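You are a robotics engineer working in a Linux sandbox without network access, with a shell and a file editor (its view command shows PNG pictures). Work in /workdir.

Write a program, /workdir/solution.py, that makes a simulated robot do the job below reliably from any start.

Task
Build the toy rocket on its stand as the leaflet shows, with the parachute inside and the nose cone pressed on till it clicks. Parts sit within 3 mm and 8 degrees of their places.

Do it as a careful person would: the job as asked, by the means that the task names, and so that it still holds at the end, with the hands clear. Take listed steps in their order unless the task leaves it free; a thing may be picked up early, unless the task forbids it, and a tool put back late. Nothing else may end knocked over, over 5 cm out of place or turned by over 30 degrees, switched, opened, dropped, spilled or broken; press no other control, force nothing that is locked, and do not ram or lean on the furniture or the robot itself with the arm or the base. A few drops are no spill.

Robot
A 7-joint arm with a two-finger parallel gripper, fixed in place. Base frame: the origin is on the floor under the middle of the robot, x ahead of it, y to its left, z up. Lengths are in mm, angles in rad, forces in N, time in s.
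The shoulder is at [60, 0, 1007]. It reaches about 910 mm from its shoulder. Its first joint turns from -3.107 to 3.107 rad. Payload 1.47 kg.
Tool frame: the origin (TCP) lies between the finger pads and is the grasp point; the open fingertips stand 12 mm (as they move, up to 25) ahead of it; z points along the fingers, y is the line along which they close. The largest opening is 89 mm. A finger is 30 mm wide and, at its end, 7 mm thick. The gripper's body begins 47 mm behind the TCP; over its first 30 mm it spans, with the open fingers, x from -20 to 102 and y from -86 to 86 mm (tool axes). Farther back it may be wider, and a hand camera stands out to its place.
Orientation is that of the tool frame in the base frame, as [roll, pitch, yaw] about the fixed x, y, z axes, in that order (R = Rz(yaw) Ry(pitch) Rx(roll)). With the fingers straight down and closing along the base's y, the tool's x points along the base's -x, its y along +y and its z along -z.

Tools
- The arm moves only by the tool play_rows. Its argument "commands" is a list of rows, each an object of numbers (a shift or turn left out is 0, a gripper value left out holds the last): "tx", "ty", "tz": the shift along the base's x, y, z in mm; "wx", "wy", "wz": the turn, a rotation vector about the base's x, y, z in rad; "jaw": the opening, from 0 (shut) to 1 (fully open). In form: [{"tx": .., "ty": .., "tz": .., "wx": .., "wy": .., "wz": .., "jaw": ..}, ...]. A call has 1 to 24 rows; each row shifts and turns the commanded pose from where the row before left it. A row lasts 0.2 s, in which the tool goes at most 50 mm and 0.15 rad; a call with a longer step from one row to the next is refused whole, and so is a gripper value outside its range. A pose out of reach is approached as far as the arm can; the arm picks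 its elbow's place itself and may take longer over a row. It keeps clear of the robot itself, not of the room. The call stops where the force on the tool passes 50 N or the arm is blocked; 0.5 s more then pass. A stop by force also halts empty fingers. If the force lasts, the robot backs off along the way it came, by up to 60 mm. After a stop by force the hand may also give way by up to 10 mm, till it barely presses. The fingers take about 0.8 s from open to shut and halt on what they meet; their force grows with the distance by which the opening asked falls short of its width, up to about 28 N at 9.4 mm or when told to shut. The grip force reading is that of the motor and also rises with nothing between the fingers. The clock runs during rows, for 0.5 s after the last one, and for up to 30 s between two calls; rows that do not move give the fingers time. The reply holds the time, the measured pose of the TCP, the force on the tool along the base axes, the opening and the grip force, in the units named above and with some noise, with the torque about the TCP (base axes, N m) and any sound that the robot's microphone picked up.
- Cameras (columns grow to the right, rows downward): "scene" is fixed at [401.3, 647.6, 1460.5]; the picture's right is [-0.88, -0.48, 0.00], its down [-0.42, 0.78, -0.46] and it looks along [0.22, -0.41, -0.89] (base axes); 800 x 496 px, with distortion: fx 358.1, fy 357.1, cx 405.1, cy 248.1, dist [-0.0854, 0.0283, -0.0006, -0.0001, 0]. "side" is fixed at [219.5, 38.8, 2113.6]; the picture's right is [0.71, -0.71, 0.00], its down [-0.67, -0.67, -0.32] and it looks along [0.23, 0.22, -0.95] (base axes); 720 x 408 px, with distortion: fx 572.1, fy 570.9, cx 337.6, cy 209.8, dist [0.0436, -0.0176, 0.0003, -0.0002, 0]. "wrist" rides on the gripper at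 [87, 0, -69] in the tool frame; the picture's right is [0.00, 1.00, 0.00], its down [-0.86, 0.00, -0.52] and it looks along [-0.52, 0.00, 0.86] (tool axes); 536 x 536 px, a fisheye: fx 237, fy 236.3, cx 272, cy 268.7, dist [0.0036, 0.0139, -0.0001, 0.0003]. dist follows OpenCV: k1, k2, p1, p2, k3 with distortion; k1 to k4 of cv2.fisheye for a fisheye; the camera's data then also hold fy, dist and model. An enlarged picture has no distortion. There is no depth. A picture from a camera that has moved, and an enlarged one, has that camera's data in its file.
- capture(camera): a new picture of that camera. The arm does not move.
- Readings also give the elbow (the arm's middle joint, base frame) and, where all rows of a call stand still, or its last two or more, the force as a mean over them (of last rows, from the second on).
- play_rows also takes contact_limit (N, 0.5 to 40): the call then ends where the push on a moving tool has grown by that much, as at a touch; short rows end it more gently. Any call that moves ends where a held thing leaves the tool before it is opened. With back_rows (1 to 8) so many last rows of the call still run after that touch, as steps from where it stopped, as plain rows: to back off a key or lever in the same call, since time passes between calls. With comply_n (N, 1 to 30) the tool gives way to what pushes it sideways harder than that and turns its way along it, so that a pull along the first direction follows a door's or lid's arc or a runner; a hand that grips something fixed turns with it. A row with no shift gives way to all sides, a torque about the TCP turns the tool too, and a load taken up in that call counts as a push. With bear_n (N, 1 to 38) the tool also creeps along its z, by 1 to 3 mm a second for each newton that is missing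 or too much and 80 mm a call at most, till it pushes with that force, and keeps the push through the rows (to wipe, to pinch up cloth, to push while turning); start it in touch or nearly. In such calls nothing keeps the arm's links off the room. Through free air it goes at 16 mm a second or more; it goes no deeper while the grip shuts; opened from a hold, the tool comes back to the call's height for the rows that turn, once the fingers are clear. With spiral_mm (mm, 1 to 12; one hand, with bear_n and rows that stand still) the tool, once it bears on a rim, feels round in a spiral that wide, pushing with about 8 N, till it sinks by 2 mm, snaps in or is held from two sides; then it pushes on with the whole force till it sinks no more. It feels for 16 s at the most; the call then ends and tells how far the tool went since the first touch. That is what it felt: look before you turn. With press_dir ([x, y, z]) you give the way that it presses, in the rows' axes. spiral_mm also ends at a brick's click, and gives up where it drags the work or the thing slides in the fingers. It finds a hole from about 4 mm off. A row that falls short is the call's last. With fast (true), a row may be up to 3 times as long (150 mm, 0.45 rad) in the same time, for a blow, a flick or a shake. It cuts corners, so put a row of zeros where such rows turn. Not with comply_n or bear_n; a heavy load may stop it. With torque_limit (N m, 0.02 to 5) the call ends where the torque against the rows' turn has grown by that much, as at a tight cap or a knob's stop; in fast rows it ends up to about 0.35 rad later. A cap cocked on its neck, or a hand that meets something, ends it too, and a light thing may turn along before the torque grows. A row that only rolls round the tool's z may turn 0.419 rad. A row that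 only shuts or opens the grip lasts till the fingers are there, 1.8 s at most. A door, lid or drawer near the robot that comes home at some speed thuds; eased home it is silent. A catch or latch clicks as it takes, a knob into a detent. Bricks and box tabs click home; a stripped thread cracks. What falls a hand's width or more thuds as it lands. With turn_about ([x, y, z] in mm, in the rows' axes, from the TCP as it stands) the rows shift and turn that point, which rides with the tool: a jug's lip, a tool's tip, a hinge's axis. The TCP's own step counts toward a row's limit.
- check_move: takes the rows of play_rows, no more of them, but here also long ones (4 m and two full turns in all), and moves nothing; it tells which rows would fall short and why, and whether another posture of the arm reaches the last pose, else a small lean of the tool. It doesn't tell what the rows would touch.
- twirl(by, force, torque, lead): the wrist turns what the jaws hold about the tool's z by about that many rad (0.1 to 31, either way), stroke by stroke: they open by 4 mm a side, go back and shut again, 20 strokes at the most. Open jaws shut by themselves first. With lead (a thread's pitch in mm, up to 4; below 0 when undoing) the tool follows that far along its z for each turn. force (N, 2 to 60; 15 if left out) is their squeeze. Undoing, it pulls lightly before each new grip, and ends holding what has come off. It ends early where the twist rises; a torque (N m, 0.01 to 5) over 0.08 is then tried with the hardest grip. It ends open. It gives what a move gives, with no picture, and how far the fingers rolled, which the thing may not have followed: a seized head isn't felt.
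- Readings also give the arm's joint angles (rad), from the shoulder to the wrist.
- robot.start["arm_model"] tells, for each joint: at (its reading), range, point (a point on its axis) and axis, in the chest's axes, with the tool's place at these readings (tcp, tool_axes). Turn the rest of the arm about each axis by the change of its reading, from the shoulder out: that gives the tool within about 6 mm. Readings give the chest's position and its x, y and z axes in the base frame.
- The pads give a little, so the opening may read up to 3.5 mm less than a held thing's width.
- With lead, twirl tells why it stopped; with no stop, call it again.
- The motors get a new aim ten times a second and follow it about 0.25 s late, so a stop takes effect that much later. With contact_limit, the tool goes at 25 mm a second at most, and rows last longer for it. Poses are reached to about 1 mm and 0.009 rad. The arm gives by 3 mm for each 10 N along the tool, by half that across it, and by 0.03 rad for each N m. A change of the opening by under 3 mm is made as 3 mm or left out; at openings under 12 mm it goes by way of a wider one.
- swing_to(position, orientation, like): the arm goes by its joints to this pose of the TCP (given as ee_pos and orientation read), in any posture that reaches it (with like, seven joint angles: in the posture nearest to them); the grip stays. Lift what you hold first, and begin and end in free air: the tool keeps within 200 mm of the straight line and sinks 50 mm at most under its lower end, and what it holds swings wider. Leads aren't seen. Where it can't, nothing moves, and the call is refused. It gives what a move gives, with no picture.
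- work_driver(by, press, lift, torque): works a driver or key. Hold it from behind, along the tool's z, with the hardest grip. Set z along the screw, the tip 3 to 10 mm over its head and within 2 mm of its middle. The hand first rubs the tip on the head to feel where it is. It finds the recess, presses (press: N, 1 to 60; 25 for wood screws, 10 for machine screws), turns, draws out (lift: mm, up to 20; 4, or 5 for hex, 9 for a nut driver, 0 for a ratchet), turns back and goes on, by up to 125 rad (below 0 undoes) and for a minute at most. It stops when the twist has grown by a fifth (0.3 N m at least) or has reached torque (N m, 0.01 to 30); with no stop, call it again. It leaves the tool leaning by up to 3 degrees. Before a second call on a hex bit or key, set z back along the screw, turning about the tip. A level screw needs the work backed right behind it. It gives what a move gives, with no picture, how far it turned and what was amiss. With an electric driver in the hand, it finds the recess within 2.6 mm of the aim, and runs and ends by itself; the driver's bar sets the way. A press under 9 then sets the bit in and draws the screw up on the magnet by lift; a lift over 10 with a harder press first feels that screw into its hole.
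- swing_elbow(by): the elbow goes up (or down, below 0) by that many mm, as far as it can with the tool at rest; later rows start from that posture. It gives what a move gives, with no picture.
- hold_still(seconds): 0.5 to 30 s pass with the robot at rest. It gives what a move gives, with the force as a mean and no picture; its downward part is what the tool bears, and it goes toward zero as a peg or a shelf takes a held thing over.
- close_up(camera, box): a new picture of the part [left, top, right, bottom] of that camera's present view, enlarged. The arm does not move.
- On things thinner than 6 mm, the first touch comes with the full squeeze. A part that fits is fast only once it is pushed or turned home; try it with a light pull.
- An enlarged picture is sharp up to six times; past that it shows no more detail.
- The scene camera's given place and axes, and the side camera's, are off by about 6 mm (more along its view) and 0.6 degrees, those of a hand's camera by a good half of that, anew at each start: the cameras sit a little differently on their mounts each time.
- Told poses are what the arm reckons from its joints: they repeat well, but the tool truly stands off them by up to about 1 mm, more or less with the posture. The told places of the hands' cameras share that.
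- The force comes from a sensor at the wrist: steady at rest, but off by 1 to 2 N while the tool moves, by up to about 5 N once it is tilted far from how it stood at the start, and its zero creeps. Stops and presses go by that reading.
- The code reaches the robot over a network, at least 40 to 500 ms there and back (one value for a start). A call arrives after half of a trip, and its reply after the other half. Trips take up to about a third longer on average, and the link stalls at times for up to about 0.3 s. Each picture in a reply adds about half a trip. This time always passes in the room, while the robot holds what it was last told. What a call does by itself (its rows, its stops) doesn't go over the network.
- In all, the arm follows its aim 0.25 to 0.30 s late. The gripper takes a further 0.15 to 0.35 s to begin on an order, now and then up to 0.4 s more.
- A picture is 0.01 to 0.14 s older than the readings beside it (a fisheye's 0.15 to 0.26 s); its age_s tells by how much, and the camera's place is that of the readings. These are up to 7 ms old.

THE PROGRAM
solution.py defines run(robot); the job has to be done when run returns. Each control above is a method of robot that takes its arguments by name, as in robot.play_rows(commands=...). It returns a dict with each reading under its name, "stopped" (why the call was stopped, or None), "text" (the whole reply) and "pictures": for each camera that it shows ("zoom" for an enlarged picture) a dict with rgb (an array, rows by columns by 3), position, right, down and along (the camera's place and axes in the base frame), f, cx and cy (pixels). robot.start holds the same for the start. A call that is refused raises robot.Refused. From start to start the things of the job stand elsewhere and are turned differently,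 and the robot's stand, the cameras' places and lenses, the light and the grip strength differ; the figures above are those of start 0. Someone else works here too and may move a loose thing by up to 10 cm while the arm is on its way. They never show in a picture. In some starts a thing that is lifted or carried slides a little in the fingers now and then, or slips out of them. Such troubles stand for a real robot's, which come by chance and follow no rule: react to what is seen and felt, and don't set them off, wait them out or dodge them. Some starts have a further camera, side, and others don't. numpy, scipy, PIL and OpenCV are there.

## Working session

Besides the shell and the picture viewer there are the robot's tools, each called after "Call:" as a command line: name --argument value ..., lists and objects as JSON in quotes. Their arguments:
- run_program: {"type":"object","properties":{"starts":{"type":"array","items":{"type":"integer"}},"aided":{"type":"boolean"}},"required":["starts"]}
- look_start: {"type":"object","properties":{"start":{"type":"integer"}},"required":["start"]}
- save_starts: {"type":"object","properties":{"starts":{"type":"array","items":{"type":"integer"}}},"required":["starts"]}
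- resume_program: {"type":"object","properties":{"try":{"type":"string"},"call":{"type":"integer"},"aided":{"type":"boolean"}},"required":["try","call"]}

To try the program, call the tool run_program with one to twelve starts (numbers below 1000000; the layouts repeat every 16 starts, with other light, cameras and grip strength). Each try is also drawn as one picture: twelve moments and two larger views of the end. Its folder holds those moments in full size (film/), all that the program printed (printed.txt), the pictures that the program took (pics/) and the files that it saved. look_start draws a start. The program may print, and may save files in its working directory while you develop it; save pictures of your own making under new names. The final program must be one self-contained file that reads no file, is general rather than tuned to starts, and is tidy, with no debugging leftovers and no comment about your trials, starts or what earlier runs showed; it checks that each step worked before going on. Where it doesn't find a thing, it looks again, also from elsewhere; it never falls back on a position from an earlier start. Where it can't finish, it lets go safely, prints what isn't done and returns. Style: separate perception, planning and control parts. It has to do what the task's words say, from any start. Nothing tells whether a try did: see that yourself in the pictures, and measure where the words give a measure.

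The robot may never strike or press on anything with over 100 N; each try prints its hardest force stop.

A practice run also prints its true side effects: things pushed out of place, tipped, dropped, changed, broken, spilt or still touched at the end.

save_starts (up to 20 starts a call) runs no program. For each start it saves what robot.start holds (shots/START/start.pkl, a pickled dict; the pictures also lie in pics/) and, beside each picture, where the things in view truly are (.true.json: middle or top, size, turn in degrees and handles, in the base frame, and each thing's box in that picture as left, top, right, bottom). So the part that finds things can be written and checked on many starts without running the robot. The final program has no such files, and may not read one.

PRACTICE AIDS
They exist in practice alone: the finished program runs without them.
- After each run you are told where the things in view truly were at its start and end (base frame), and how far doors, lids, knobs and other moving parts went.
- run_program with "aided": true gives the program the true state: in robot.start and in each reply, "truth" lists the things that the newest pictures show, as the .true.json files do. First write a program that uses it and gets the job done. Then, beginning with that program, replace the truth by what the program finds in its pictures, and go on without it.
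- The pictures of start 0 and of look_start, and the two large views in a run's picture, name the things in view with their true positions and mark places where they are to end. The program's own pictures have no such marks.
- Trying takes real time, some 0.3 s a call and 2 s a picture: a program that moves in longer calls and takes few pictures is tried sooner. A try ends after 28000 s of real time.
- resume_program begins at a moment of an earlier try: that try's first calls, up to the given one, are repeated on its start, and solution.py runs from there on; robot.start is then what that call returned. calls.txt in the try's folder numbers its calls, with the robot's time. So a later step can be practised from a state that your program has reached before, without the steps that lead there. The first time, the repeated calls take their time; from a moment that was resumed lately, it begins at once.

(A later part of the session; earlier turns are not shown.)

```bash
cd /workdir; cat dev/src/80_job.py
```

```text
# ======================================================================================
# The job: what is known, and how the hand gets about
# ======================================================================================

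class Bench:
    """What is known about the table and the things on it."""

    def __init__(self):
        self.table = None
        self.leaflet, self.holder, self.stand, self.tail, self.tube, self.parachute, self.nose = (
            Thing(part) for part in (LEAFLET, HOLDER, STAND, TAIL, TUBE, PARACHUTE, NOSE))
        self.fins = [Thing(FIN) for _ in FIN_PLACES]
        self.held = None                    # the thing in the fingers,
        self.grip = self.offset = None      # how it was taken, and its pose in the tool frame

    def things(self, *left_out):
        """All things whose place is known, but for the one in the fingers and those named."""
        every = [self.leaflet, self.holder, *self.fins, self.stand, self.nose, self.parachute, self.tail, self.tube]
        return [t for t in every if t.pose is not None and t is not self.held and t not in left_out]

    def family(self, thing):
        """A thing with all that it sits on and carries."""
        return [other for other in self.things() if other.root is thing.root]

    def loose_parts(self, *left_out):
        """The rocket's parts that stand or lie about by themselves."""
        return [thing for thing in self.things(self.leaflet, self.holder, self.stand, *left_out) if not thing.base]

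    def slots(self):
        """The poses at which the holder keeps fins."""
        return [] if self.holder.pose is None else [self.holder.pose @ place for place in FIN_PLACES]

    def on_holder(self, thing):
        """Whether a thing stands in the holder or lies on it."""
        spot = thing.centre * [1, 1, 0] + UP * (TABLE + 6)
        return self.holder.pose is not None and HOLDER.distance(self.holder.pose.inv()(spot)) < 0

    def stocked_fins(self):
        """The fins that are in the holder, or may be."""
        return [fin for fin in self.fins if fin.base is self.holder or fin.pose is None]

    def note(self, thing, pose, slack=1.0):
        """Takes down a thing's pose. Its family goes along with it, unless it is a mere fin."""
        if thing.pose is not None and thing.part is not FIN:
            move = pose @ thing.pose.inv()
            for other in self.family(thing):
                other.pose, other.slack = move @ other.pose, slack
        thing.pose, thing.slack = pose, slack

    @staticmethod
    def lose(thing):
        """Takes down that a thing is no longer where it was."""
        thing.trail = thing.centre * [1, 1, 0] + UP * TABLE
        thing.pose, thing.base, thing.slack, thing.home, thing.misses = None, None, 8, False, []


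class Mover:
    """Takes the hand through free air."""

    def __init__(self, arm, planner, bench):
        self.arm, self.planner, self.bench = arm, planner, bench

    def hand(self):
        held = self.bench.held
        return Hand(self.arm.width, self.bench.offset(held.part.skin) if held else None)

    def check(self, stopped=None):
        """Raises Trouble if the held thing is gone or a move was cut short."""
        arm, bench, thing = self.arm, self.bench, self.bench.held
        if thing and stopped:
            arm.wait(1.0)
        if thing and arm.width < 0.5 * bench.grip.width:
            bench.held, thing.pose = None, arm.pose @ bench.offset
            bench.lose(thing)
            raise Trouble(f'the {thing.part.name} slipped out of the fingers')
        if stopped:
            raise Trouble(f'a move was stopped: {stopped}')

    def slide(self, goal, speed, **options):
        self.check(self.arm.slide(goal, speed, **options))

    def reshape(self, opening, obstacles):
        """Sets the empty jaws, after drawing back from whatever they would meet as they move."""
        arm = self.arm
        hands = [Hand(width) for width in np.linspace(arm.width, opening, 5)[1:]]
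        for distance in range(0, 61, 10):
            if all(obstacles.gap(backed(arm.aim, distance)(hand.fingers)) > 3 for hand in hands):
                if distance:
                    self.slide(backed(arm.aim, distance), 10)
                break
        arm.set_jaws(opening)

    def travel(self, goal, opening=None, headroom=HEADROOM):
        arm, obstacles = self.arm, Obstacles(self.bench.things())
        if opening is not None and not self.bench.held and abs(opening - arm.width) > 3:
            self.reshape(opening, obstacles)
        manners = (headroom > 0, headroom, 14), (False, headroom, 14), (True, 0, 4), (False, 0, 4)
        for by_joints, height, margin in manners:
            legs = self.planner.route(arm.joints, arm.stance, goal, self.hand(), obstacles, height, by_joints, margin)
            if legs is not None and self.follow(legs):
                return
        raise Trouble('there is no free way')

    def follow(self, legs):
        """Goes along a route. Returns False if the robot refuses its swing."""
        arm = self.arm
        for stance, posture in legs:
            if posture is None:
                self.check(arm.play(blend(arm.stance, stance, 35), rest=1 + (stance is legs[-1][0])))
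                continue
            if self.bench.held:         # a swing is too brisk for carrying, and only rights the elbow afterwards
                stopped = arm.play(self.planner.kinematics.sweep(arm.joints, posture, 35))
                self.check(stopped != OUT_OF_REACH and stopped)
                if not stopped and np.abs(arm.joints - posture).max() < 0.2:
                    continue
            try:
                stopped = arm.swing(pose_of(stance), posture)
            except Trouble:
                return False
            self.check(stopped)
        return True


# ======================================================================================
# The job: looking
# ======================================================================================

class Scout:
    """Moves the hand camera about to find and measure things."""

    def __init__(self, mover, eyes):
        self.mover, self.eyes = mover, eyes
        self.arm, self.planner, self.bench = mover.arm, mover.planner, mover.bench
        self.stations = []

    @staticmethod
    def station(angle):
        """A pose high over the table, looking outward and down."""
        return pose_of([*(SHOULDER + 410 * heading(angle))[:2], TABLE + 350, 0, -0.5, 0])

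    def overview(self):
        picture, bench = self.eyes.whole(), self.bench
        fingers, rest = hand_solids(self.arm.width)
        solids = fingers + rest[:5] + (Thing(bench.held.part, bench.offset).solids if bench.held else [])
        return Overview(picture, [solid.at(self.arm.pose) for solid in solids])

    def screens(self, tool, *left_out):
        """The faces that may hide a thing from the camera."""
        bench = self.bench
        faces = [tool(hand_shape(self.arm.width).faces)] + [thing.faces for thing in bench.things(*left_out)]
        return faces + ([(tool @ bench.offset)(bench.held.part.shape.faces)] if bench.held else [])

    def survey(self):
        """Looks over the table from above and finds what is on it. Returns the things that are in doubt."""
        arm, bench = self.arm, self.bench
        arm.slide(raised(arm.aim, max(0, TABLE + 340 - arm.aim.p[2])), 30, opening=FULL_OPENING)
        ahead = float(np.clip(azimuth(arm.pose.p), -1.6, 1.6))
        for angle in (ahead, ahead / 2, 0, 1, -1):
            station = self.station(angle)
            if not self.mover.follow([(stance_of(station), self.planner.kinematics.posture(station))]):
                self.mover.travel(station)
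            self.eyes.calibrate()
            views = [self.overview()]
            corners = TableTop(views).corners
            if corners is not None:
                break
        else:
            raise Trouble('the table was not found')
        middle, self.stations, doubtful = azimuth(np.r_[corners.mean(0), 0]), [], []
        for aside in math.copysign(0.45, angle - middle) * np.arange(2, -3, -1):
            station = self.station(middle + aside)
            if abs(aside) < 0.5 or TableTop(views).depth(station.p) > 0:
                self.mover.travel(station)
                self.eyes.calibrate()
                self.stations.append(station)
                views.append(self.overview())
        bench.table = TableTop(views)
        bench.note(bench.leaflet, find_leaflet(views, bench.table)[0], 10)
        for thing in (bench.holder, bench.stand, bench.nose, bench.parachute, bench.tail, bench.tube):
            score, pose = Evidence(thing.part, views, bench.things()).search(bench.table)[0]
            if score > 0.2:
                bench.note(thing, pose, 8)
            if score < 0.7:
                doubtful.append(thing)
            if thing is bench.holder:
                self.stock(bench.slots(), 8)
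        return doubtful

    def stock(self, poses, slack):
        """Takes down that the holder has fins at these poses."""
        bench = self.bench
        fins = sorted(bench.stocked_fins(), key=lambda fin: fin.base is None)
        for fin, pose in itertools.zip_longest(fins, poses):
            if pose is not None:
                fin.base, fin.pose, fin.slack = bench.holder, pose, slack
            elif fin.base:
                bench.lose(fin)

    def look_at(self, point):
        self.mover.travel(self.planner.lookout(point, self.mover.hand(), Obstacles(self.bench.things())), FULL_OPENING)

    def measure(self, thing, reach, rough=False):
        """Fits a thing in an enlarged picture. Tells whether it is there."""
        bench = self.bench
        picture, tool = self.eyes.close(thing.pose(thing.part.skin), reach + 4)
        pose, share = fit_resting(thing.part, thing.levelled, picture, self.screens(tool, thing), reach, rough)
        if not convincing(thing.part, share):
            return False
        if thing is bench.holder:
            ways = [pose, spun(pose, math.pi)] if thing.slack > 2 else [pose]
            screens = self.screens(tool, *bench.family(thing))
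            pose, fins = fit_fins(ways, picture, screens, len(bench.stocked_fins()))
        bench.note(thing, pose)
        if thing is bench.holder:
            self.stock(fins, 1.0)
        return True

    def study(self, thing):
        """Fits a thing that may lie anyhow, in enlarged pictures from two sides. Tells whether it is there."""
        bench, part, sightings = self.bench, thing.part, []
        if part in (HOLDER, STAND):
            self.look_at(thing.centre)
            return self.measure(thing, 14, True)
        points = [thing.centre + aside * heading(azimuth(thing.centre) + QUARTER) for aside in (80, -80)]
        for point in sorted(points, key=lambda point: np.linalg.norm(point - self.arm.pose.p)):
            self.look_at(point)
            picture, tool = self.eyes.close(thing.pose(part.skin), 22)
            sightings.append(Sighting(part.shape, picture, self.screens(tool, thing)))
        pose, share = fit_fallen(part, thing.pose, sightings, distractions(part, bench.things(thing)))
        if not convincing(part, share):
            return False
        if part is PARACHUTE and pose.axis[2] < -0.3:       # its two ends are alike
            pose = pose @ Pose(DOWNWARD, UP * 63.8)
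        bench.note(thing, part.levelled(pose))
        for slot in bench.slots() if part is FIN else []:
            if np.linalg.norm(slot(FIN.corners) - pose(FIN.corners), axis=1).mean() < 7:
                thing.base, thing.pose = bench.holder, slot
        return True

    def review(self):
        """Checks in a whole picture that the loose things nearby are where they were. Returns those that aren't."""
        bench, view, gone = self.bench, self.overview(), []
        for thing in bench.things(bench.leaflet):
            if thing.base is None and math.hypot(*(thing.centre - view.picture.pose.p)[:2]) < 330:
                score, seen = Evidence(thing.part, [view], bench.things(thing)).score(thing.pose)
                if seen > 0.5 and score < 0.15:
                    gone.append(thing)
        return gone

    def inspect(self, thing):
        """Goes over a loose thing and measures it, and looks for whatever has moved around there."""
        if thing.pose is not None:
            self.look_at(thing.centre)
            gone = [other for other in self.review() if other is not thing]
            there = self.measure(thing, 14, True)
            for other in gone:
                self.locate(other)
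            if there:
                return
        if not self.locate(thing):
            raise Trouble(f'the {thing.part.name} was not found')

    def locate(self, thing):
        """Looks for a thing that is not where it was: from near there, then from all over. Tells if it was found."""
        def promising(pose):
            centre = pose(thing.part.centre)
            return radius(centre) < 900 and all(np.linalg.norm(centre - point) > 15 for point in tried)

        bench, views, tried, before = self.bench, [], [], thing.pose
        others = bench.things(*bench.family(thing))
        if before is None and thing.trail is not None:
            self.look_at(thing.trail)
        stations = sorted(self.stations, key=lambda pose: np.linalg.norm(pose.p - self.arm.pose.p))
        for station in [None] + stations:
            if station:
                self.mover.travel(station, FULL_OPENING)
            views.append(self.overview())
            least = 0.15 if station is stations[-1] else 0.3
            finds = [pose for score, pose in Evidence(thing.part, views, others).search(bench.table) if score > least]
            for pose in itertools.islice(filter(promising, finds), 2):
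                tried.append(pose(thing.part.centre))
                bench.note(thing, pose, 8)
                if self.study(thing):
                    if before and np.linalg.norm(thing.pose.p - before.p) > 20:     # no grip was at fault
                        for other in bench.family(thing):
                            other.misses = []
                    return True
        if before is None:
            thing.pose = None
        else:
            bench.note(thing, before, 8)
        return False

    def fit_grip(self, *points):
        """Measures how the held part sits in the fingers, in a picture that also shows these points.

        Returns that picture, the tool's pose, and whether the part was made out.
        """
        bench, part = self.bench, self.bench.held.part
        low = (self.arm.pose @ bench.offset)(part.skin[part.skin[:, 2] < 60])
        picture, tool = self.eyes.close(np.vstack([low, *points]), 6)
        offset, share = fit_held(part, bench.offset, picture.seen_in(tool), self.arm.width, -tool.R[2])
        seen = share > 0.4 if part is FIN else convincing(part, share)
        if seen:
            change = np.linalg.norm(offset(part.skin) - bench.offset(part.skin), axis=1).max()
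< truncated lines 308-481 >
...ce @ bench.offset.inv(), place, base)
        self.mover.travel(raised(hover, 25))
        self.scout.check_grip()
        try:
            self.mover.slide(hover, 5, contact_limit=4)
            seated, foot = self.scout.sight(base, place), bench.offset.p
            short = self.planner.shortfall(thing.part, bench.offset.inv(), base)
            if short is None:
                raise Trouble(f'the fingers are in the way of the {thing.part.name}')
            thing.place = base.pose.inv() @ seated @ bench.offset
            if thing.part is FIN:
                seated = seated.shifted(-0.4 * (seated @ bench.offset).R[:, 0])
            over = raised(seated, fitting.depth + 3)
            clear = max(arm.aim.p[2] - seated.p[2], base.part.height - place.p[2] + 6)
            self.mover.slide(raised(seated, clear), 8, rest=0)
            self.mover.slide(over, 5, rest=2, contact_limit=4)
            arm.settle(over, foot, 0.35)
            self.free = arm.force
            if thing.part is FIN:
                self.thread_fin(seated, foot)
            left = self.lower(foot, seated(foot)[2] + short, 14, seat=not short) + short
            print(thing.part.name, 'left', round(left, 2), 'planned', short)  #TRACE
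            if left > fitting.depth - fitting.least + 2:
                raise Trouble(f'the {thing.part.name} did not go in')
        except Trouble:
            if not bench.held:      # it may have dropped into its place
                thing.base, thing.place, thing.pose = base, place, raised(base.pose @ place, fitting.depth)
                arm.set_jaws(fitting.thickness + RELEASE_SPARE)
            arm.slide(raised(arm.aim, max(0, hover.p[2] + 25 - arm.aim.p[2])), 4)
            raise
        thing.base, thing.slack = base, base.slack
        self.let_go(raised(base.pose @ thing.place, max(left, 0)))
        return abs(left) < 2 and not short

    def push_home(self, thing, most):
        """Pushes a fitted part down with the fingertips. Tells whether it has reached its seat."""
        arm, fitting = self.arm, FITTINGS[thing.part]
        tool = self.planner.pushing(thing, self.bench.things())
        if tool is None:
            raise Trouble(f'there is no way to push on the {thing.part.name}')
        height = (thing.base.pose @ thing.place).inv()(thing.pose.p)[2]
        self.mover.travel(raised(thing.base.pose @ thing.place @ tool, height + 25), fitting.span)
        if not self.scout.measure(thing.base if thing.part is FIN else thing, 5):
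            thing.root.slack = 8
            raise Trouble(f'the {thing.part.name} is not where it was')
        tool, tip = thing.base.pose @ thing.place @ tool, UP * fingertip(fitting.span)
        self.mover.slide(raised(tool, height + 8), 6, rest=2)
        arm.settle(raised(tool, height + 8), tip, 0.6)
        self.free = arm.force
        left = self.lower(tip, tool(tip)[2], most, seat=thing.part is not PARACHUTE, click=thing.part is NOSE)
        print(thing.part.name, 'pushed, left', round(left, 2), arm.clicked)  #TRACE
        thing.pose = raised(thing.base.pose @ thing.place, left if left > 3 else 0)
        clear = raised(arm.aim, 30)
        if arm.slide(clear, 10):        # the robot may take the pushed part for a held one that it loses, and stop
            self.mover.slide(clear, 10)
        return left < 3

    def put_down(self, pose):
        """Sets the held thing down at a pose on the table. What is heavy or only pinched is carried low."""
        bench, part = self.bench, self.bench.held.part
        over = raised(pose @ bench.offset.inv(), LIFTS.get(part, 20))
        self.mover.travel(over, headroom=0 if part is STAND or bench.grip.by_edges else HEADROOM)
        if part is not STAND:
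            self.scout.check_grip()
        tool = pose @ bench.offset.inv()
        self.mover.slide(raised(tool, 5 + max(0, -self.mover.hand().height(tool))), 5, contact_limit=6)
        self.touch(10)
        self.let_go(pose)


# ======================================================================================
# The job: its steps
# ======================================================================================

class Builder:
    """Builds the rocket in the leaflet's order, and tries each step again when it goes wrong."""

    def __init__(self, robot):
        self.arm, self.bench, self.planner = Arm(robot), Bench(), Planner(Kinematics(robot.start))
        self.mover = Mover(self.arm, self.planner, self.bench)
        self.scout = Scout(self.mover, Eyes(robot, self.arm))
        self.fitter = Fitter(self.scout)
        bench = self.bench
        self.steps = [([bench.tail], bench.stand), (bench.fins, bench.tail), ([bench.tube], bench.tail),
                      ([bench.parachute], bench.tube), ([bench.nose], bench.tube)]

    def free_places(self, part):
        taken = [fin.place.p for fin in self.bench.fins if part is FIN and fin.base is self.bench.tail]
        return [place for place in FITTINGS[part].places if all(np.linalg.norm(place.p - p) > 5 for p in taken)]

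    def plan_placing(self, thing, grip, base):
        return self.planner.placing(thing.part, grip, base, self.free_places(thing.part), self.bench.things(thing))

    def plan_parking(self, thing):
        """A function that plans how to set the thing down, given a grip, its width and a manner."""
        others = self.bench.things(thing)
        sites = (self.planner.sites(thing.centre, others, self.bench.table, 160)
                 or self.planner.sites(thing.centre, others, self.bench.table, 40))
        return lambda grip, width, manner: self.planner.parking(thing.part, grip, width, manner, sites, others)

    def plan_picking(self, thing, base=None):
        """A grip that suits the thing's place on the base or, failing that, one by which it can be stood up
        on the table, or at least be laid down more handily. None if there is no such grip."""
        things, choices, picking = self.bench.things(), list(grips(thing)), self.planner.picking
        grip = base and picking(thing, things, choices, lambda grip: self.plan_placing(thing, grip.shut, base))
        if grip:
            return grip
        if thing.part is FIN:
            choices += list(nips(thing)) + ([] if thing.base else list(pinches(thing)))
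        parking = self.plan_parking(thing)
        for manner in (STANDING, LYING, ANYHOW):
            grip = grip or picking(thing, things, choices, lambda grip: parking(grip.shut, grip.width, manner))
        return grip

    def fetch(self, things, base):
        """Picks up one of some like things. If none can be gripped as it lies, one is pushed into the open.

        One that lies about is taken first, so that no other can fall on it.
        """
        bench, scout = self.bench, self.scout
        if things[0].part is FIN and bench.stocked_fins():
            scout.inspect(bench.holder)
        for thing in things:
            if thing.base and thing.misses:         # a fin that would not be gripped may only lie across its slot
                thing.base = None
                if not scout.study(thing):
                    bench.lose(thing)
        known = [thing for thing in things if thing.pose is not None or scout.locate(thing)]
        if not known:
            for other in bench.loose_parts():       # it may have knocked one of them away, and lie in its place
                scout.inspect(other)
            raise Trouble(f'the {things[0].part.name} was not found')
        known.sort(key=lambda thing: (len(thing.misses) // 2, bench.on_holder(thing), not thing.base,
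                                      not thing.upright, -radius(thing.centre)))
        for thing in known:
            if not thing.base:
                scout.inspect(thing)
            grip = (thing.base or len(thing.misses) < 4) and self.plan_picking(thing, base)
            if grip:
                return self.fitter.pick(thing, grip)
        self.make_room(known)
        raise Trouble(f'the {things[0].part.name} could not be gripped where it was')

    def make_room(self, things):
        """Pushes one of the things into the open or, failing that, sets aside a loose part that is next to it."""
        bench = self.bench
        for thing in things:
            plan = not thing.base and self.planner.nudging(thing, bench.things(), bench.table)
            if plan:
                return self.fitter.nudge(thing, *plan)
        point = things[0].centre
        for other in sorted(bench.loose_parts(*things), key=lambda other: np.linalg.norm(other.centre - point)):
            if np.linalg.norm(other.centre - point) < 150:
                self.scout.inspect(other)
            grip = np.linalg.norm(other.centre - point) < 150 and self.plan_picking(other)
            if grip:
                self.fitter.pick(other, grip)
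                return self.park()

    def park(self):
        """Sets what is held down on a free spot, upright if the grip allows."""
        bench = self.bench
        if not bench.held:
            return
        bench.held.pose = self.arm.pose @ bench.offset
        parking = self.plan_parking(bench.held)
        for manner in (STANDING, LYING, ANYHOW):
            plan = parking(bench.offset.inv(), bench.grip.width, manner)
            if plan:
                return self.fitter.put_down(plan[1])
        raise Trouble(f'there is no place for the {bench.held.part.name}')

    def may_stay(self, stand):
        """Whether the stand is within easy reach, or is no longer bare."""
        return self.bench.tail.base is stand or 330 < radius(stand.centre) < 670

    def place_stand(self):
        """Measures the stand and, while it is bare, brings it within easy reach if it is not."""
        bench, stand = self.bench, self.bench.stand
        if bench.held is not stand:
            self.scout.inspect(stand)
            if self.may_stay(stand):
                return
            if bench.held:
                self.park()
                self.scout.inspect(stand)
        sites = self.planner.sites(stand.pose.p, bench.things(stand), bench.table)
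        if not sites:
            raise Trouble('there is no room for the stand within reach')
        site = Pose(stand.pose.R, sites[0])
        if not bench.held:
            hand, obstacles = Hand(30), Obstacles(bench.things(stand))
            grip = self.planner.picking(stand, bench.things(), grips(stand),
                                        lambda grip: [self.planner.strain([site @ grip.shut], hand, obstacles)])
            if grip is None:
                raise Trouble('the stand is out of reach')
            self.fitter.pick(stand, grip)
        self.fitter.put_down(site)
        stand.slack = 8
        self.scout.inspect(stand)

    def check_home(self, thing, felt_home):
        """Looks at a part that has been fitted. Tells whether it sits fully in its place."""
        scout, thing.home = self.scout, False
        height = scout.height_over_seat(thing)
        if height is None:
            scout.look_at(thing.centre)
            height = scout.height_over_seat(thing)
        if height is None:
            thing.root.slack = 8
            if scout.measure(thing.base, 5):
                self.bench.lose(thing)
            raise Trouble(f'the {thing.part.name} is not in its place')
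        if thing.part is PARACHUTE:
            thing.home = height < 14
        else:
            thing.home = height < 5 and (self.arm.clicked if thing.part is NOSE else felt_home)
        return thing.home

    def secure(self, thing, felt_home):
        """Makes sure that a part that has been fitted is home, and pushes it there if need be."""
        if not self.check_home(thing, felt_home):
            if not self.check_home(thing, self.fitter.push_home(thing, 42 if thing.part in (NOSE, TUBE) else 25)):
                raise Trouble(f'the {thing.part.name} is not home')

    def advance(self, things, base):
        """Gets one more of the things home on the base."""
        bench = self.bench
        if bench.stand.slack > 2 or bench.held is bench.stand or not self.may_stay(bench.stand):
            self.place_stand()
        for thing in things:
            if thing.base is base and not thing.home:
                self.scout.look_at(thing.centre)
                return self.secure(thing, False)
        if bench.held not in things:
            self.park()
        for _ in range(6):
            if not bench.held:
                self.fetch([thing for thing in things if not thing.home], base)
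            thing, self.arm.heard = bench.held, ''
            promising = not bench.grip.by_edges and len(thing.misses) < 3
            plan = promising and self.plan_placing(thing, bench.offset.inv(), base)
            if plan:
                return self.secure(thing, self.fitter.insert(base, plan[1]))
            self.park()
        raise Trouble(f'there is no way to fit the {things[0].part.name}')

    def complete(self, things, base):
        """Gets all the things home on the base. Several are looked over once more, since one may have upset another."""
        while not all(thing.home for thing in things):
            self.advance(things, base)
        if len(things) > 1:
            self.scout.look_at(base.centre)
            for thing in things:
                self.secure(thing, True)

    def persist(self, attempts, step, *arguments):
        for attempts_left in reversed(range(attempts)):
            try:
                return step(*arguments)
            except Trouble as trouble:
                if not attempts_left:
                    raise
                print('Trying again:', trouble)
                if not self.bench.held:
                    self.arm.slide(backed(self.arm.aim, 30), 10, contact_limit=10)

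    def build(self):
        for thing in self.persist(4, self.scout.survey):
            with contextlib.suppress(Trouble):      # it is looked for again when its turn comes
                self.scout.inspect(thing)
        for things, base in self.steps:
            self.persist(10 + 5 * len(things), self.complete, things, base)

    def withdraw(self):
        """Sets down what the fingers still hold, and takes the hand clear."""
        try:
            self.persist(5, self.park)
        finally:
            if self.bench.held:
                self.fitter.release()
        self.persist(3, self.mover.travel, self.scout.station(azimuth(self.arm.pose.p)), FULL_OPENING)

    def unfinished(self):
        return [thing.part.name for things, _ in self.steps for thing in things if not thing.home]


def run(robot):
    builder = Builder(robot)
    for stage in (builder.build, builder.withdraw):
        try:
            stage()
        except Exception as error:
            print('Giving up:', error if isinstance(error, Trouble) else repr(error))
    missing = builder.unfinished()
    print('Not fitted: ' + ', '.join(missing) if missing else 'The rocket is built.')
```

```bash
cd /workdir; cat dev/src/60_plan.py dev/src/50_kinematics.py
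```

```text
class Obstacles:
    """The table and some things on it."""

    def __init__(self, things):
        self.solids = [(solid, thing.slack) for thing in things for solid in thing.solids]
        self.centres = np.array([s.pose(s.spans.mean(1)) for s, _ in self.solids]).reshape(-1, 3)
        self.sizes = np.array([np.linalg.norm(np.ptp(s.spans, axis=1)) / 2 + slack for s, slack in self.solids])

    def gap(self, points, enough=30.0):
        """The least distance from the points to anything, up to `enough`."""
        gap = min(enough, points[:, 2].min() - TABLE - 1.0)
        nearest = np.clip(self.centres, points.min(0), points.max(0))
        for k in np.flatnonzero(np.linalg.norm(nearest - self.centres, axis=1) < self.sizes + gap):
            solid, slack = self.solids[k]
            gap = min(gap, solid.distance(points).min() - slack)
        return gap


class Hand:
    """The hand's bulk at one opening, with what it carries (tool frame)."""

    def __init__(self, width, load=None):
        fingers, rest = hand_solids(width)
        self.fingers = np.vstack([solid.skin(6) for solid in fingers] + ([] if load is None else [load]))
        self.rest = np.vstack([solid.skin(16) for solid in rest])

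    def gap(self, pose, obstacles):
        return min(obstacles.gap(pose(self.fingers)), obstacles.gap(pose(self.rest), 34) - 4)

    def height(self, pose):
        return min(pose(self.fingers)[:, 2].min(), pose(self.rest)[:, 2].min()) - TABLE


class Fitting:
    """How a part is gripped, and how it goes on its base."""

    def __init__(self, thickness, floors, places, depth, least, crown, offsets=(0,), span=0.0):
        self.thickness = thickness      # its width between the fingers
        self.floors = floors            # heights on the part that the fingers may come down to
        self.offsets = offsets          # distances of the grip from the part's z
        self.places = places            # its seated poses in the base's frame
        self.depth = depth              # how far it slides from the first touch to its seat
        self.least = least              # how far it has to be in before it may be let go
        self.crown = np.array(crown)    # where the fingertips push it home
        self.span = span                # and how far open they are for that


def all_round(z, count=24, x=0.0):
    return [spun(Pose(None, UP * z), k * 2 * math.pi / count) @ Pose(None, (x, 0, 0)) for k in range(count)]


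FITTINGS = {STAND: Fitting(8, [29], [], 0, 0, (0, 0, 56)),
            TAIL: Fitting(42, [26], all_round(26, 4), 30, 20, (0, 0, 73.6)),
            FIN: Fitting(2.9, [18], all_round(4, 4, 12.4), 52, 14, (22.5, 0, 45.6), offsets=(27.5, 34)),
            TUBE: Fitting(42, [60], all_round(56), 17, 12, (0, 0, 95.8), span=28),
            PARACHUTE: Fitting(31.5, [44], all_round(18), 77, 30, (0, 0, 79)),
            NOSE: Fitting(42, [14, 9], all_round(83), 12, 5, (0, 0, 75))}
LIFTS = {FIN: 30, STAND: 8}
HEADROOM = 110.0                                # the hand crosses the table this high, over any loose part
WIDE_SPARE, NARROW_SPARE = 22.0, 9.5            # how much wider than a part the fingers come, and in tight places
RELEASE_SPARE = 10.0                            # how much wider they leave it
STANDING, LYING, ANYHOW = 'standing', 'lying', 'anyhow'     # the manners in which a part is set down

# A cost, two opposite points on a fin's edges, and leans of the tool. The first lets the fin be stood up.
LEANS = (0, -0.2, 0.2, -0.4, 0.4, -0.6, 0.6, -0.8, 0.8)
FIN_PINCHES = [(0.0, (0, 0, 17), (47.5, 0, 17), (-1.01, 1.01)),
               (0.0, (3, 0, 0), (3, 0, 51.2), LEANS), (0.4, (7, 0, 0), (7, 0, 51.2), LEANS),
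               (0.6, (0, 0, 6), (47.5, 0, 6), LEANS), (0.5, (0, 0, 15), (47.5, 0, 15), LEANS),
               (1.2, (0.6, 0, 1.3), (29.4, 0, 35.1), LEANS)]
FIN_NIPS = [(43, 6), (43, 16), (34, 24), (25, 32), (16, 40), (30, 4), (16, 4)]      # spots on the rim of its plate


def lean_of(pose):
    return angle_between(pose.axis, -UP)


def raised(pose, height):
    return pose.shifted(UP * height)


def backed(pose, distance):
    return pose.shifted(-pose.axis * distance)


class Grip:
    """A way to hold a part: the tool's pose in the part's frame before the fingers shut, and after."""

    def __init__(self, width, spare, before, shut, style, by_edges=False):
        self.width, self.opening, self.open, self.shut = width, width + spare, before, shut
        self.style = style              # grips of one style differ only by a turn that the part does not show
        self.by_edges = by_edges

    def resembles(self, other):
        return np.linalg.norm(self.open.p - other.open.p) < 8 and np.linalg.norm(self.open.R - other.open.R) < 0.25


def grips(thing):
    """All the ways to hold a thing by its sides as it stands or lies, with their costs."""
    part, fitting = thing.part, FITTINGS[thing.part]
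    if part is FIN or part is STAND:
        spins = np.arange(0, 6.28, math.pi if part is FIN else QUARTER)
    elif abs(thing.pose.axis[2]) > 0.9:
        spins = np.arange(24) * math.pi / 12
    else:
        spins = bearing(thing.pose.R[2]) + np.array([0, math.pi])
    pitches = np.radians(np.arange(-42, 43, 6) if thing.upright else np.arange(-180, 180, 6))
    overlaps = [13] if thing.upright else [13, 8]
    rolls = [0, -0.035, 0.035, -0.06, 0.06] if thing.base else [0]      # a fin has that much play in its holder
    for offset, floor, overlap, spin, pitch, roll in itertools.product(
            fitting.offsets, fitting.floors, overlaps, spins, pitches, rolls):
        height = floor + overlap * abs(math.cos(pitch)) + 16.3 * abs(math.sin(pitch))
        anchor = Pose(turn(UP * spin) @ turn([0, pitch, 0]) @ DOWNWARD, (offset, 0, height))
        shut = backed(anchor, fingertip(fitting.thickness) - overlap)
        before = shut.turned(turn([roll, 0, 0]), np.array([offset, 0, 6.0]))
        cost = 1.5 * pitch ** 2 + 0.05 * (13 - overlap) + 0.03 * (offset - fitting.offsets[0]) + 25 * abs(roll)
        cost += 2.5 * (part is FIN and not spin)        # the camera is to see the fin's bar
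        if lean_of(thing.pose @ before) < 0.9:
            style = offset, floor, overlap, pitch, part.period and spin
            yield cost, Grip(fitting.thickness, WIDE_SPARE, before, shut, style)
            yield cost + 1, Grip(fitting.thickness, NARROW_SPARE, before, shut, style)


def nips(fin):
    """The ways to take a fin by just a bit of its plate, clear of the bar, with their costs."""
    width = FITTINGS[FIN].thickness
    bar, tip = np.array([(x, 0, z) for x in (0, 5.5) for z in range(0, 53, 4)]), fingertip(width)
    pitches = np.radians(range(0, 360, 15))
    for (x, z), spin, pitch, aside in itertools.product(FIN_NIPS, (0, math.pi), pitches, (0, -9, 9)):
        tool = Pose(turn(UP * spin) @ turn([0, pitch, 0]) @ DOWNWARD, (x, 0, z)) @ Pose(None, (aside, 0, 4 - tip))
        across, _, along = tool.inv()(bar).T
        if lean_of(fin.pose @ tool) < 0.9 and not ((np.abs(across) < 16.3) & (along < tip)).any():
            yield 2 + 0.03 * abs(aside), Grip(width, NARROW_SPARE, tool, tool, (x, z, spin, pitch, aside))


def pinches(fin):
    """The ways to take a lying fin by two of its edges with the very fingertips, with their costs."""
    face = np.array([0, math.copysign(1, fin.pose.R[2, 1]), 0])
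    for (cost, a, b, leans), hand, depth in itertools.product(FIN_PINCHES, (-1, 1), (4, 1.5, -0.6, -2.5)):
        a, b = np.array(a), np.array(b)
        width, across = np.linalg.norm(b - a), hand * unit(b - a)
        for lean in leans:
            axes = np.c_[np.cross(face, across), across, -face] @ turn([0, lean, 0])
            lowest = np.array([-16.3 * np.sign(lean), 0, fingertip(width)])
            for contact in ([-12.5 * np.sign(lean)] if lean else [0, -6, 6, -11.5, 11.5]):
                contact = np.array([contact, 0, fingertip(width) - 2])
                tool = Pose(axes, (a + b) / 2 - axes @ contact)
                tool = tool.shifted(-face * (tool(lowest) @ face + depth))
                if lean_of(fin.pose @ tool) < 1.1:
                    yield (cost + 0.25 * (4 - depth) + 1.5 * (depth < -1) + 0.03 * abs(contact[0]),
                           Grip(width, NARROW_SPARE, tool, tool, (*a, hand, lean, contact[0]), True))


class Planner:
    """Chooses grips, places and routes that are in reach and touch nothing."""

    def __init__(self, kinematics):
        self.kinematics = kinematics

    def arm_gap(self, joints, obstacles):
        _, points, axes = self.kinematics.forward(joints)
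        spine = [points[5] - back * axes[4] for back in range(0, 330, 55)] + [(points[5] + points[6]) / 2]
        return obstacles.gap(np.array(spine), 85) - 55

    def strain(self, poses, hand, obstacles):
        """How awkward the worst of these tool poses is; infinite if one is out of reach or collides."""
        worst = 0.0
        for pose in poses:
            gap = hand.gap(pose, obstacles)
            joints = self.kinematics.posture(pose) if gap > 0.3 else None
            if joints is None or self.arm_gap(joints, obstacles) < 5:
                return math.inf
            worst = max(worst, 2 / (gap + 2) + self.kinematics.awkwardness(joints))
        return worst

    @staticmethod
    def shortfall(part, grip, base):
        """How far above its seat the part has to be let go, because the hand meets the base."""
        fitting = FITTINGS[part]
        hand, alone = Hand(fitting.thickness), Obstacles([Thing(base.part, Pose(None, UP * 1000), 0.0)])
        seated = raised(fitting.places[0] @ grip, 1000)
        for height in np.arange(0, fitting.depth - fitting.least + 0.1, 1.0):
            if hand.gap(raised(seated, height), alone) > 1.4:
                return height
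        return None

    @staticmethod
    def hover(tool, place, base):
        """Where the tool waits over a seat, a little aside, so that the camera sees both part and base."""
        aside = unit((tool(CAMERA_MOUNT.p) - tool.p) * [1, 1, 0])
        return raised(tool, base.part.height - place.p[2] + 16).shifted(-18 * aside)

    def blinds(self, part, grip, base):
        """Whether the camera would see too little of the base's top while the part waits over it."""
        fitting, top = FITTINGS[part], base.part.skin[base.part.skin[:, 2] > base.part.height - 20]
        tool = self.hover(fitting.places[0] @ grip, fitting.places[0], base)
        faces = np.concatenate([hand_shape(fitting.thickness).faces, grip.inv()(part.shape.faces)])
        sunken = tool(CAMERA_MOUNT.p)[2] < base.part.height + 30
        return sunken or hidden(CAMERA_MOUNT.p, tool.inv()(top), faces).mean() > 0.75

    def placing(self, part, grip, base, places, things):
        """The best of the places for a part held with this grip: (cost, place, shortfall), or None."""
        fitting, short = FITTINGS[part], self.shortfall(part, grip, base)
        if short is None or part is not NOSE and lean_of(grip) > 0.65 or self.blinds(part, grip, base):
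            return None
        obstacles = Obstacles([thing for thing in things
                               if thing.root is not base.root or thing.base is None and thing is not base])
        hand, best = Hand(fitting.thickness + RELEASE_SPARE), None
        options = []
        for place in places:
            stance = stance_of(base.pose @ place @ grip)
            options.append((0.15 * abs(stance[5]) + 0.5 * abs(stance[3]) + max(stance[4], 0), place))
        for cost, place in sorted(options, key=first):
            if best and cost >= best[0]:
                break
            tool = base.pose @ place @ grip
            last = raised(tool, short)
            cost += self.strain([last, raised(self.hover(tool, place, base), 25), backed(last, 45)], hand, obstacles)
            if cost < (best[0] if best else math.inf):
                best = cost, place
        return best and (best[0] + (0.8 + 0.01 * short) * (short > 0), best[1], short)

    @staticmethod
    def resting(part, grip, manner):
        """The pose in which a part held with this grip comes down on the table, over the origin."""
        if manner is ANYHOW:        # a fin is tilted, so that it falls flat
            rest = Pose(turn([0.4 * (part is FIN), 0, 0]) @ DOWNWARD @ grip.R.T)
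            return rest.shifted(UP * (TABLE - rest(part.corners)[:, 2].min()) - rest(part.centre) * [1, 1, 0])
        spins = [0] if manner is STANDING or part is FIN else np.arange(36) * math.pi / 18
        rests = part.rests[:1] if manner is STANDING else part.rests[1:]
        poses = [spun(rest, spin) for rest in rests for spin in spins]
        return raised(min(poses, key=lambda pose: lean_of(pose @ grip)), TABLE)

    def parking(self, part, grip, width, manner, sites, things):
        """The best pose on the table for a part held with this grip: (cost, pose), or None.

        If it is to lie, its top points toward the robot, from where it is easily stood up.
        """
        rest, hand, obstacles = self.resting(part, grip, manner), Hand(width + RELEASE_SPARE), Obstacles(things)
        sink = max(0, -hand.height(rest @ grip))       # the fingertips may meet the table a little before the part
        if lean_of(rest @ grip) > 0.95 or sink > {STANDING: 3, LYING: 10, ANYHOW: 30}[manner]:
            return None
        for rank, site in enumerate(sites):
            yaws = azimuth(site) + (math.pi - bearing(rest.axis) + np.array([0, -0.3, 0.3]) if manner is LYING else
                                    np.arange(12) * math.pi / 6)
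            options = []
            for yaw in yaws:
                pose = Pose.upright(*site[:2], 0, yaw) @ rest
                tool = pose @ grip
                cost = self.strain([raised(tool, sink + 4), raised(tool, 40), backed(tool, 45)], hand, obstacles)
                if manner is LYING and cost < math.inf:
                    later = Pose.upright(*site[:2], TABLE + 20, bearing(-pose.axis)) @ Pose(turn([0, -1, 0]) @ DOWNWARD)
                    cost += self.strain([backed(later, 15), backed(later, 75)], hand, obstacles)
                options.append((cost + 0.15 * abs(stance_of(tool)[5]) + 0.2 * rank, pose))
            best = min(options, key=first)
            if best[0] < math.inf:
                return best
        return None

    def picking(self, thing, things, choices, plan_placing):
        """The best of some grips on a thing, or None. `plan_placing(grip)` begins with the cost of putting it down."""
        obstacles = Obstacles([other for other in things if other is not thing])
        itself = Obstacles([Thing(thing.part, thing.pose, 0.0)])
        aside = self.sidestep(thing, things)
        options, hands, placings, best, bound = [], {}, {}, (math.inf, None), math.inf
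        for cost, grip in choices:
            tool = thing.pose @ grip.open
            cost += 3 * lean_of(tool) ** 2 + 0.1 * abs(stance_of(tool)[5]) + 2 * sum(map(grip.resembles, thing.misses))
            options.append((cost, grip))
< truncated lines 271-299 >
... 6 * UP] + [shift + height * UP for height in range(6, 50, 6)]
            return min(obstacles.gap(skin + step, 0) for step in path) - 0.04 * np.linalg.norm(shift)
        return max([0 * UP] + [length * heading(k * math.pi / 6) for length in (25, 50) for k in range(12)], key=merit)

    @staticmethod
    def lift(thing, tool, aside):
        """The tool's poses as it takes a thing off its support; a fin leaves its holder along the pads."""
        rise = LIFTS.get(thing.part, 20) * (UP - (UP @ tool.R[:, 1]) * tool.R[:, 1])
        return [tool.shifted(step) for step in [5 * UP, 5 * UP + aside] * bool(aside.any()) + [aside + rise]]

    def pushing(self, thing, things):
        """The tool's pose, in the seated thing's frame, with the fingertips on its crown; or None."""
        fitting, seat = FITTINGS[thing.part], thing.base.pose @ thing.place
        hand = Hand(fitting.span)
        obstacles = Obstacles([Thing(other.part, other.pose, 0.0 if other.base else other.slack)
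                               for other in things if other is not thing])
        crown, best = seat(fitting.crown), (math.inf, None)
        for lean in (0, 0.15, 0.3):
            for spin in np.arange(24) * math.pi / 12:
                sideways = heading(azimuth(crown) + QUARTER)
                tool = Pose(turn(-lean * sideways) @ turn(UP * (seat.yaw + spin)) @ DOWNWARD, crown)
                tool = backed(tool, fingertip(fitting.span))
                cost = 5 * lean + 0.15 * abs(stance_of(tool)[5])
                if cost < best[0]:
                    cost += self.strain([tool, raised(tool, thing.pose.p[2] - seat.p[2] + 25)], hand, obstacles)
                    best = min(best, (cost, seat.inv() @ tool), key=first)
        return best[1]

    @staticmethod
    def escapes(thing, others, table):
        """The level shifts by which a thing can slide to where there is more room, the best first."""
        skin, floor = thing.pose(thing.part.skin) + UP * 4, thing.floor
        obstacles, bulk = Obstacles(others), np.vstack([other.pose(other.part.skin) for other in others])
        bulk = bulk[bulk[:, 2] > floor + 4]
        easy = thing.pose.R[:, 1 if thing.part is FIN else 2]      # this way a fin topples, and a tube won't roll
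        options, before = [], min(0, obstacles.gap(skin))
        for way in map(heading, np.arange(24) * math.pi / 12):
            squeeze, shifts = 0.0, []
            for length in range(10, 121, 10):
                end, squeeze = thing.centre + length * way, max(squeeze, before - obstacles.gap(skin + length * way))
                if squeeze > 5:
                    break
                room = (np.hypot(*(bulk - end)[:, :2].T) - 0.55 * np.minimum(bulk[:, 2] - floor, 130)).min()
                cost = max(0, 55 - room) + 0.25 * length + 10 * squeeze - 30 * abs(way @ easy)
                cost += max(0, abs(radius(end) - 520) - 160) + 3 * max(0, 60 - table.depth(end))
                shifts += [(cost, length * way)] * (length >= 30)
            options += shifts[:1] + sorted(shifts[1:], key=first)[:1]
        return [shift for _, shift in sorted(options, key=first)]

    def nudging(self, thing, things, table):
        """How to push a thing that offers no grip with the shut fingers: (the tool's pose, its shift), or None."""
        others = [other for other in things if other is not thing]
        hand, obstacles, itself = Hand(0), Obstacles(others), Obstacles([Thing(thing.part, thing.pose, 0.0)])
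        level = thing.floor + np.clip(0.3 * np.ptp(thing.pose(thing.part.corners)[:, 2]), 2.5, 10)
        leans = [0 * UP] + [lean * heading(k * QUARTER) for lean in (0.35, 0.7, 1.0) for k in range(4)]
        for shift in self.escapes(thing, others, table):
            way, stroke, options = unit(shift), shift + 4 * unit(shift), []
            for lean, quarters, aside in itertools.product(leans, range(4), (0, -1, 1)):
                axes = turn(UP * bearing(way)) @ turn(lean) @ turn(UP * quarters * QUARTER) @ DOWNWARD
                tips = hand.fingers @ axes.T
                tool = Pose(axes, np.r_[thing.centre[:2], level] - tips[tips[:, 2] < tips[:, 2].min() + 0.5].mean(0))
                tool = tool.shifted(np.cross(UP, way) * aside * (11 if quarters % 2 else 4))
                starts = (tool.shifted(-gap * way) for gap in range(15, 100, 5))
                start = next((pose for pose in starts if itself.gap(raised(pose, 4)(hand.fingers), 10) > 4), None)
                if start and min(itself.gap(backed(start, 20)(hand.fingers)), itself.gap(start(hand.rest)) - 6) > 4:
                    path = [start.shifted(share * stroke) for share in (1, 0.67, 0.33, 0)] + [backed(start, 70)]
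                    cost = np.linalg.norm(lean) + 0.5 * abs(aside) + 0.5 * (quarters % 2 == 0)
                    options.append((cost + self.strain(path, hand, obstacles), start, stroke))
            best = min(options, key=first, default=[math.inf])
            if best[0] < math.inf:
                return best[1:]
        return None

    @staticmethod
    def sites(near, things, table, run=0):
        """Free spots where the hand can work all round, with `run` mm of free way toward the robot; the best first."""
        points = plane_grid((-600, -700), (800, 700), 15).reshape(-1, 3)
        reach = np.hypot(*(points - SHOULDER)[:, :2].T)
        points = points[(reach > 420 + run / 4) & (reach < 620) & (table.depth(points) > 80)]
        inward = unit((SHOULDER - points) * [1, 1, 0])
        lanes = [points + inward * back + UP * 5 for back in range(0, run + 1, 40)]
        room = np.min([thing.part.distance(thing.pose.inv()(lane)) - 45 * (thing.part is LEAFLET)
                       for thing in things for lane in lanes], axis=0)
        cost = np.linalg.norm(points - near, axis=1) + 5 * np.maximum(0, 115 - room) + 30 * np.maximum(0, 75 - room)
        cost[room < (50 if run else 75)] = math.inf
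        sites = []
        while np.isfinite(cost).any() and len(sites) < 6:
            sites.append(points[np.argmin(cost)])
            cost[np.linalg.norm(points - sites[-1], axis=1) < 60] = math.inf
        return sites

    def lookout(self, point, hand, obstacles):
        """A tool pose from which the camera looks down on a point."""
        for height, back in itertools.product((150, 200, 260, 320), (95, 150, 30, 250)):
            distance = np.clip(radius(point) - back, 290, 620)
            pose = pose_of([*(SHOULDER + distance * heading(azimuth(point)))[:2], TABLE + height, 0, -0.3, 0])
            if hand.gap(pose, obstacles) > 25 and self.kinematics.posture(pose) is not None:
                return pose
        raise Trouble('there is no place to look from')

    def waypoint(self, stance, height, inward):
        """A stance lifted to a height and drawn in, at least as far as the arm's reach asks."""
        point = np.r_[stance[:2], max(stance[2], height)]
        for pull in np.arange(inward, 250, 20):
            distance = max(radius(point) - pull, min(radius(point), 400))
            lifted = np.r_[(SHOULDER + distance * heading(azimuth(point)))[:2], point[2], stance[3:]]
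            if self.kinematics.posture(pose_of(lifted)) is not None:
                break
        return lifted

    def route(self, joints, start, goal, hand, obstacles, headroom, by_joints, margin):
        """A way from the stance `start` to the tool pose `goal`: up, across and down; None if there is none.

        It is a list of stances, each with the posture to swing into, or with None for a straight move.
        Swinging across keeps the elbow up, which straight moves let wander to the side.
        """
        end = stance_of(goal)
        ends = [(pose.p, hand.gap(pose, obstacles), hand.height(pose)) for pose in (pose_of(start), goal)]

        def clear(pose, q, least):
            need = min([margin] + [gap - 1 + 0.01 * margin * np.linalg.norm(pose.p - p) for p, gap, _ in ends])
            floor = min([headroom] + [low - 3 + 1.5 * max(0, math.hypot(*(pose.p - p)[:2]) - 30) for p, _, low in ends])
            return (hand.gap(pose, obstacles) >= max(need, least) and hand.height(pose) >= floor
                    and self.arm_gap(q, obstacles) >= 0)

        def follow(stances, swung):
            legs, q = [], joints
            for k, (a, b) in enumerate(zip(stances, stances[1:])):
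                if k == swung:
                    posture = self.kinematics.posture(pose_of(b))
                    if posture is None or not all(clear(self.kinematics.forward(step)[0], step, margin + 10)
                                                  for step in np.linspace(q, posture, 30)):
                        return None
                    q = posture
                    legs.append((b, posture))
                elif np.abs(a - b).max() > 1e-6:
                    for pose in blend(a, b, 22):
                        q, miss = self.kinematics.solve(pose, q, 6)
                        if miss > 3 or not clear(pose, q, -math.inf):
                            return None
                    legs.append((b, None))
            return legs

        def ways():
            short = np.linalg.norm((end - start)[:2]) < 130 and np.linalg.norm((end - start)[3:]) < 1.2
            if short or not by_joints:
                yield [start, end], None
            for swung, inward in itertools.product((1, None) if by_joints else (None,), (0, 120)):
                for height in np.arange(min(start[2], end[2]), TABLE + 420, 25):
                    yield [start, self.waypoint(start, height, inward), self.waypoint(end, height, inward), end], swung

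        return next((legs for legs in itertools.starmap(follow, ways()) if legs is not None), None)


# ======================================================================================
# Planning: reach, clearance and routes
# ======================================================================================

SHOULDER = np.array([60.0, 0.0, 1007.0])


def azimuth(point):
    return bearing(point - SHOULDER)


def radius(point):
    return math.hypot(*(point - SHOULDER)[:2])


def stance_of(pose, near_twist=0.0):
    """A tool pose as (x, y, z, lean about the outward line, lean about the sideways line, twist).

    The angles count from the line that runs out from the shoulder, so the twist goes with the
    last joint, and a straight line between two stances never winds the wrist past its end.
    """
    local = turn(-UP * azimuth(pose.p)) @ pose.R
    lean = align(-UP, local[:, 2])
    twist = bearing((lean.T @ local)[:, 0])
    return np.r_[pose.p, turn_vector(lean)[:2], near_twist + wrap(twist - near_twist)]


def pose_of(stance):
    point = np.asarray(stance[:3], float)
    return Pose(turn(UP * azimuth(point)) @ turn([stance[3], stance[4], 0]) @ turn(UP * stance[5]) @ DOWNWARD, point)


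class Kinematics:
    """The arm's joints, from the model that the robot gives."""

    def __init__(self, start):
        model = start['arm_model']
        chest = np.array(start['chest position'], float)
        self.rest, self.limits = np.array(model['at']), np.array(model['range']) + [0.04, -0.04]
        self.points, self.axes = np.array(model['point']) + chest, unit(model['axis'])
        self.tool = Pose(Rotation.from_matrix(np.array(model['tool_axes']).T).as_matrix(), model['tcp'] + chest)

    def forward(self, joints):
        """The tool's pose, and a point and the axis of each joint."""
        turns = turn(self.axes * (joints - self.rest)[:, None])
        R, p, points, axes = np.eye(3), np.zeros(3), [], []
        for rotation, point, axis in zip(turns, self.points, self.axes):
            points.append(R @ point + p)
            axes.append(R @ axis)
            R = R @ rotation
            p = points[-1] - R @ point
        return Pose(R, p) @ self.tool, np.array(points), np.array(axes)

    def solve(self, pose, joints, rounds=25):
        """Joint angles near the given ones for a pose, and by how much (about mm) they miss it."""
        joints, miss = np.array(joints, float), np.inf
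        for _ in range(rounds):
            tool, points, axes = self.forward(joints)
            error = np.r_[pose.p - tool.p, 300 * turn_vector(pose.R @ tool.R.T)]
            miss = np.linalg.norm(error)
            if miss < 0.5:
                break
            jacobian = np.c_[np.cross(axes, tool.p - points), 300 * axes].T
            for _ in range(2):
                step = jacobian.T @ np.linalg.solve(jacobian @ jacobian.T + 150 * np.eye(6), error)
                stuck = ((joints <= self.limits[:, 0]) & (step < 0)) | ((joints >= self.limits[:, 1]) & (step > 0))
                if not stuck.any():
                    break
                jacobian[:, stuck] = 0
            joints = np.clip(joints + step / max(1, np.abs(step).max() / 0.4), *self.limits.T)
        return joints, miss

    def posture(self, pose, spare=6.0):
        """Elbow-up joint angles for a pose, or None if it is not in easy reach."""
        if np.linalg.norm(pose.p - 247 * pose.axis - SHOULDER) > 725:
            return None
        goal, found = stance_of(pose), []
        seed = np.array([azimuth(pose.p), 0.2, 0, 1.9, 0, math.pi - 2.1, np.clip(-goal[5], -3, 3)])
        home = stance_of(self.forward(seed)[0], goal[5])
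        for lag in (0, 0.7):        # the wrist's dead point may be passed by leaning aside last
            joints = seed
            for share in (0.25, 0.5, 0.75, 0.9):
                shares = np.array([share, share, share, max(0, share - lag) / (1 - lag), share, 1])
                joints, _ = self.solve(pose_of(home + shares * (goal - home)), joints, 3)
            joints, miss = self.solve(pose, joints)
            points = self.forward(joints)[1]
            stretch = np.linalg.norm(points[5] - points[1])
            if miss < 1.0 and (np.abs(joints[[1, 2, 4]]) < [1.45, 1.5, 1.9]).all() and 185 < stretch < 648.9 - spare:
                found.append(joints)
            if abs(joints[2]) < 0.5 and abs(joints[4]) < 1.2:
                break
        return min(found, key=self.awkwardness, default=None)

    def sweep(self, start, goal, speed):
        """The tool's poses, one a row, while the joints go evenly from one posture to another."""
        poses = [self.forward(joints)[0] for joints in np.linspace(start, goal, 13)]
        pace = max(max(np.linalg.norm(b.p - a.p) / speed, np.linalg.norm(turn_vector(b.R @ a.R.T)) / 0.125)
                   for a, b in zip(poses, poses[1:]))
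        return [self.forward(start + share * (goal - start))[0] for share in eased(12 * pace + 1e-3)]

    def awkwardness(self, joints):
        """A cost for postures near the end of the arm's reach or of the last joint's range."""
        points = self.forward(joints)[1]
        stretch = np.linalg.norm(points[5] - points[1])
        return float(1.5 * ramp(stretch, 625, 645) + ramp(stretch, 260, 185) + 1.5 * ramp(abs(joints[6]), 2.7, 3.0)
                     + abs(joints[2]) + ramp(abs(joints[4]), 0.9, 1.9))
```

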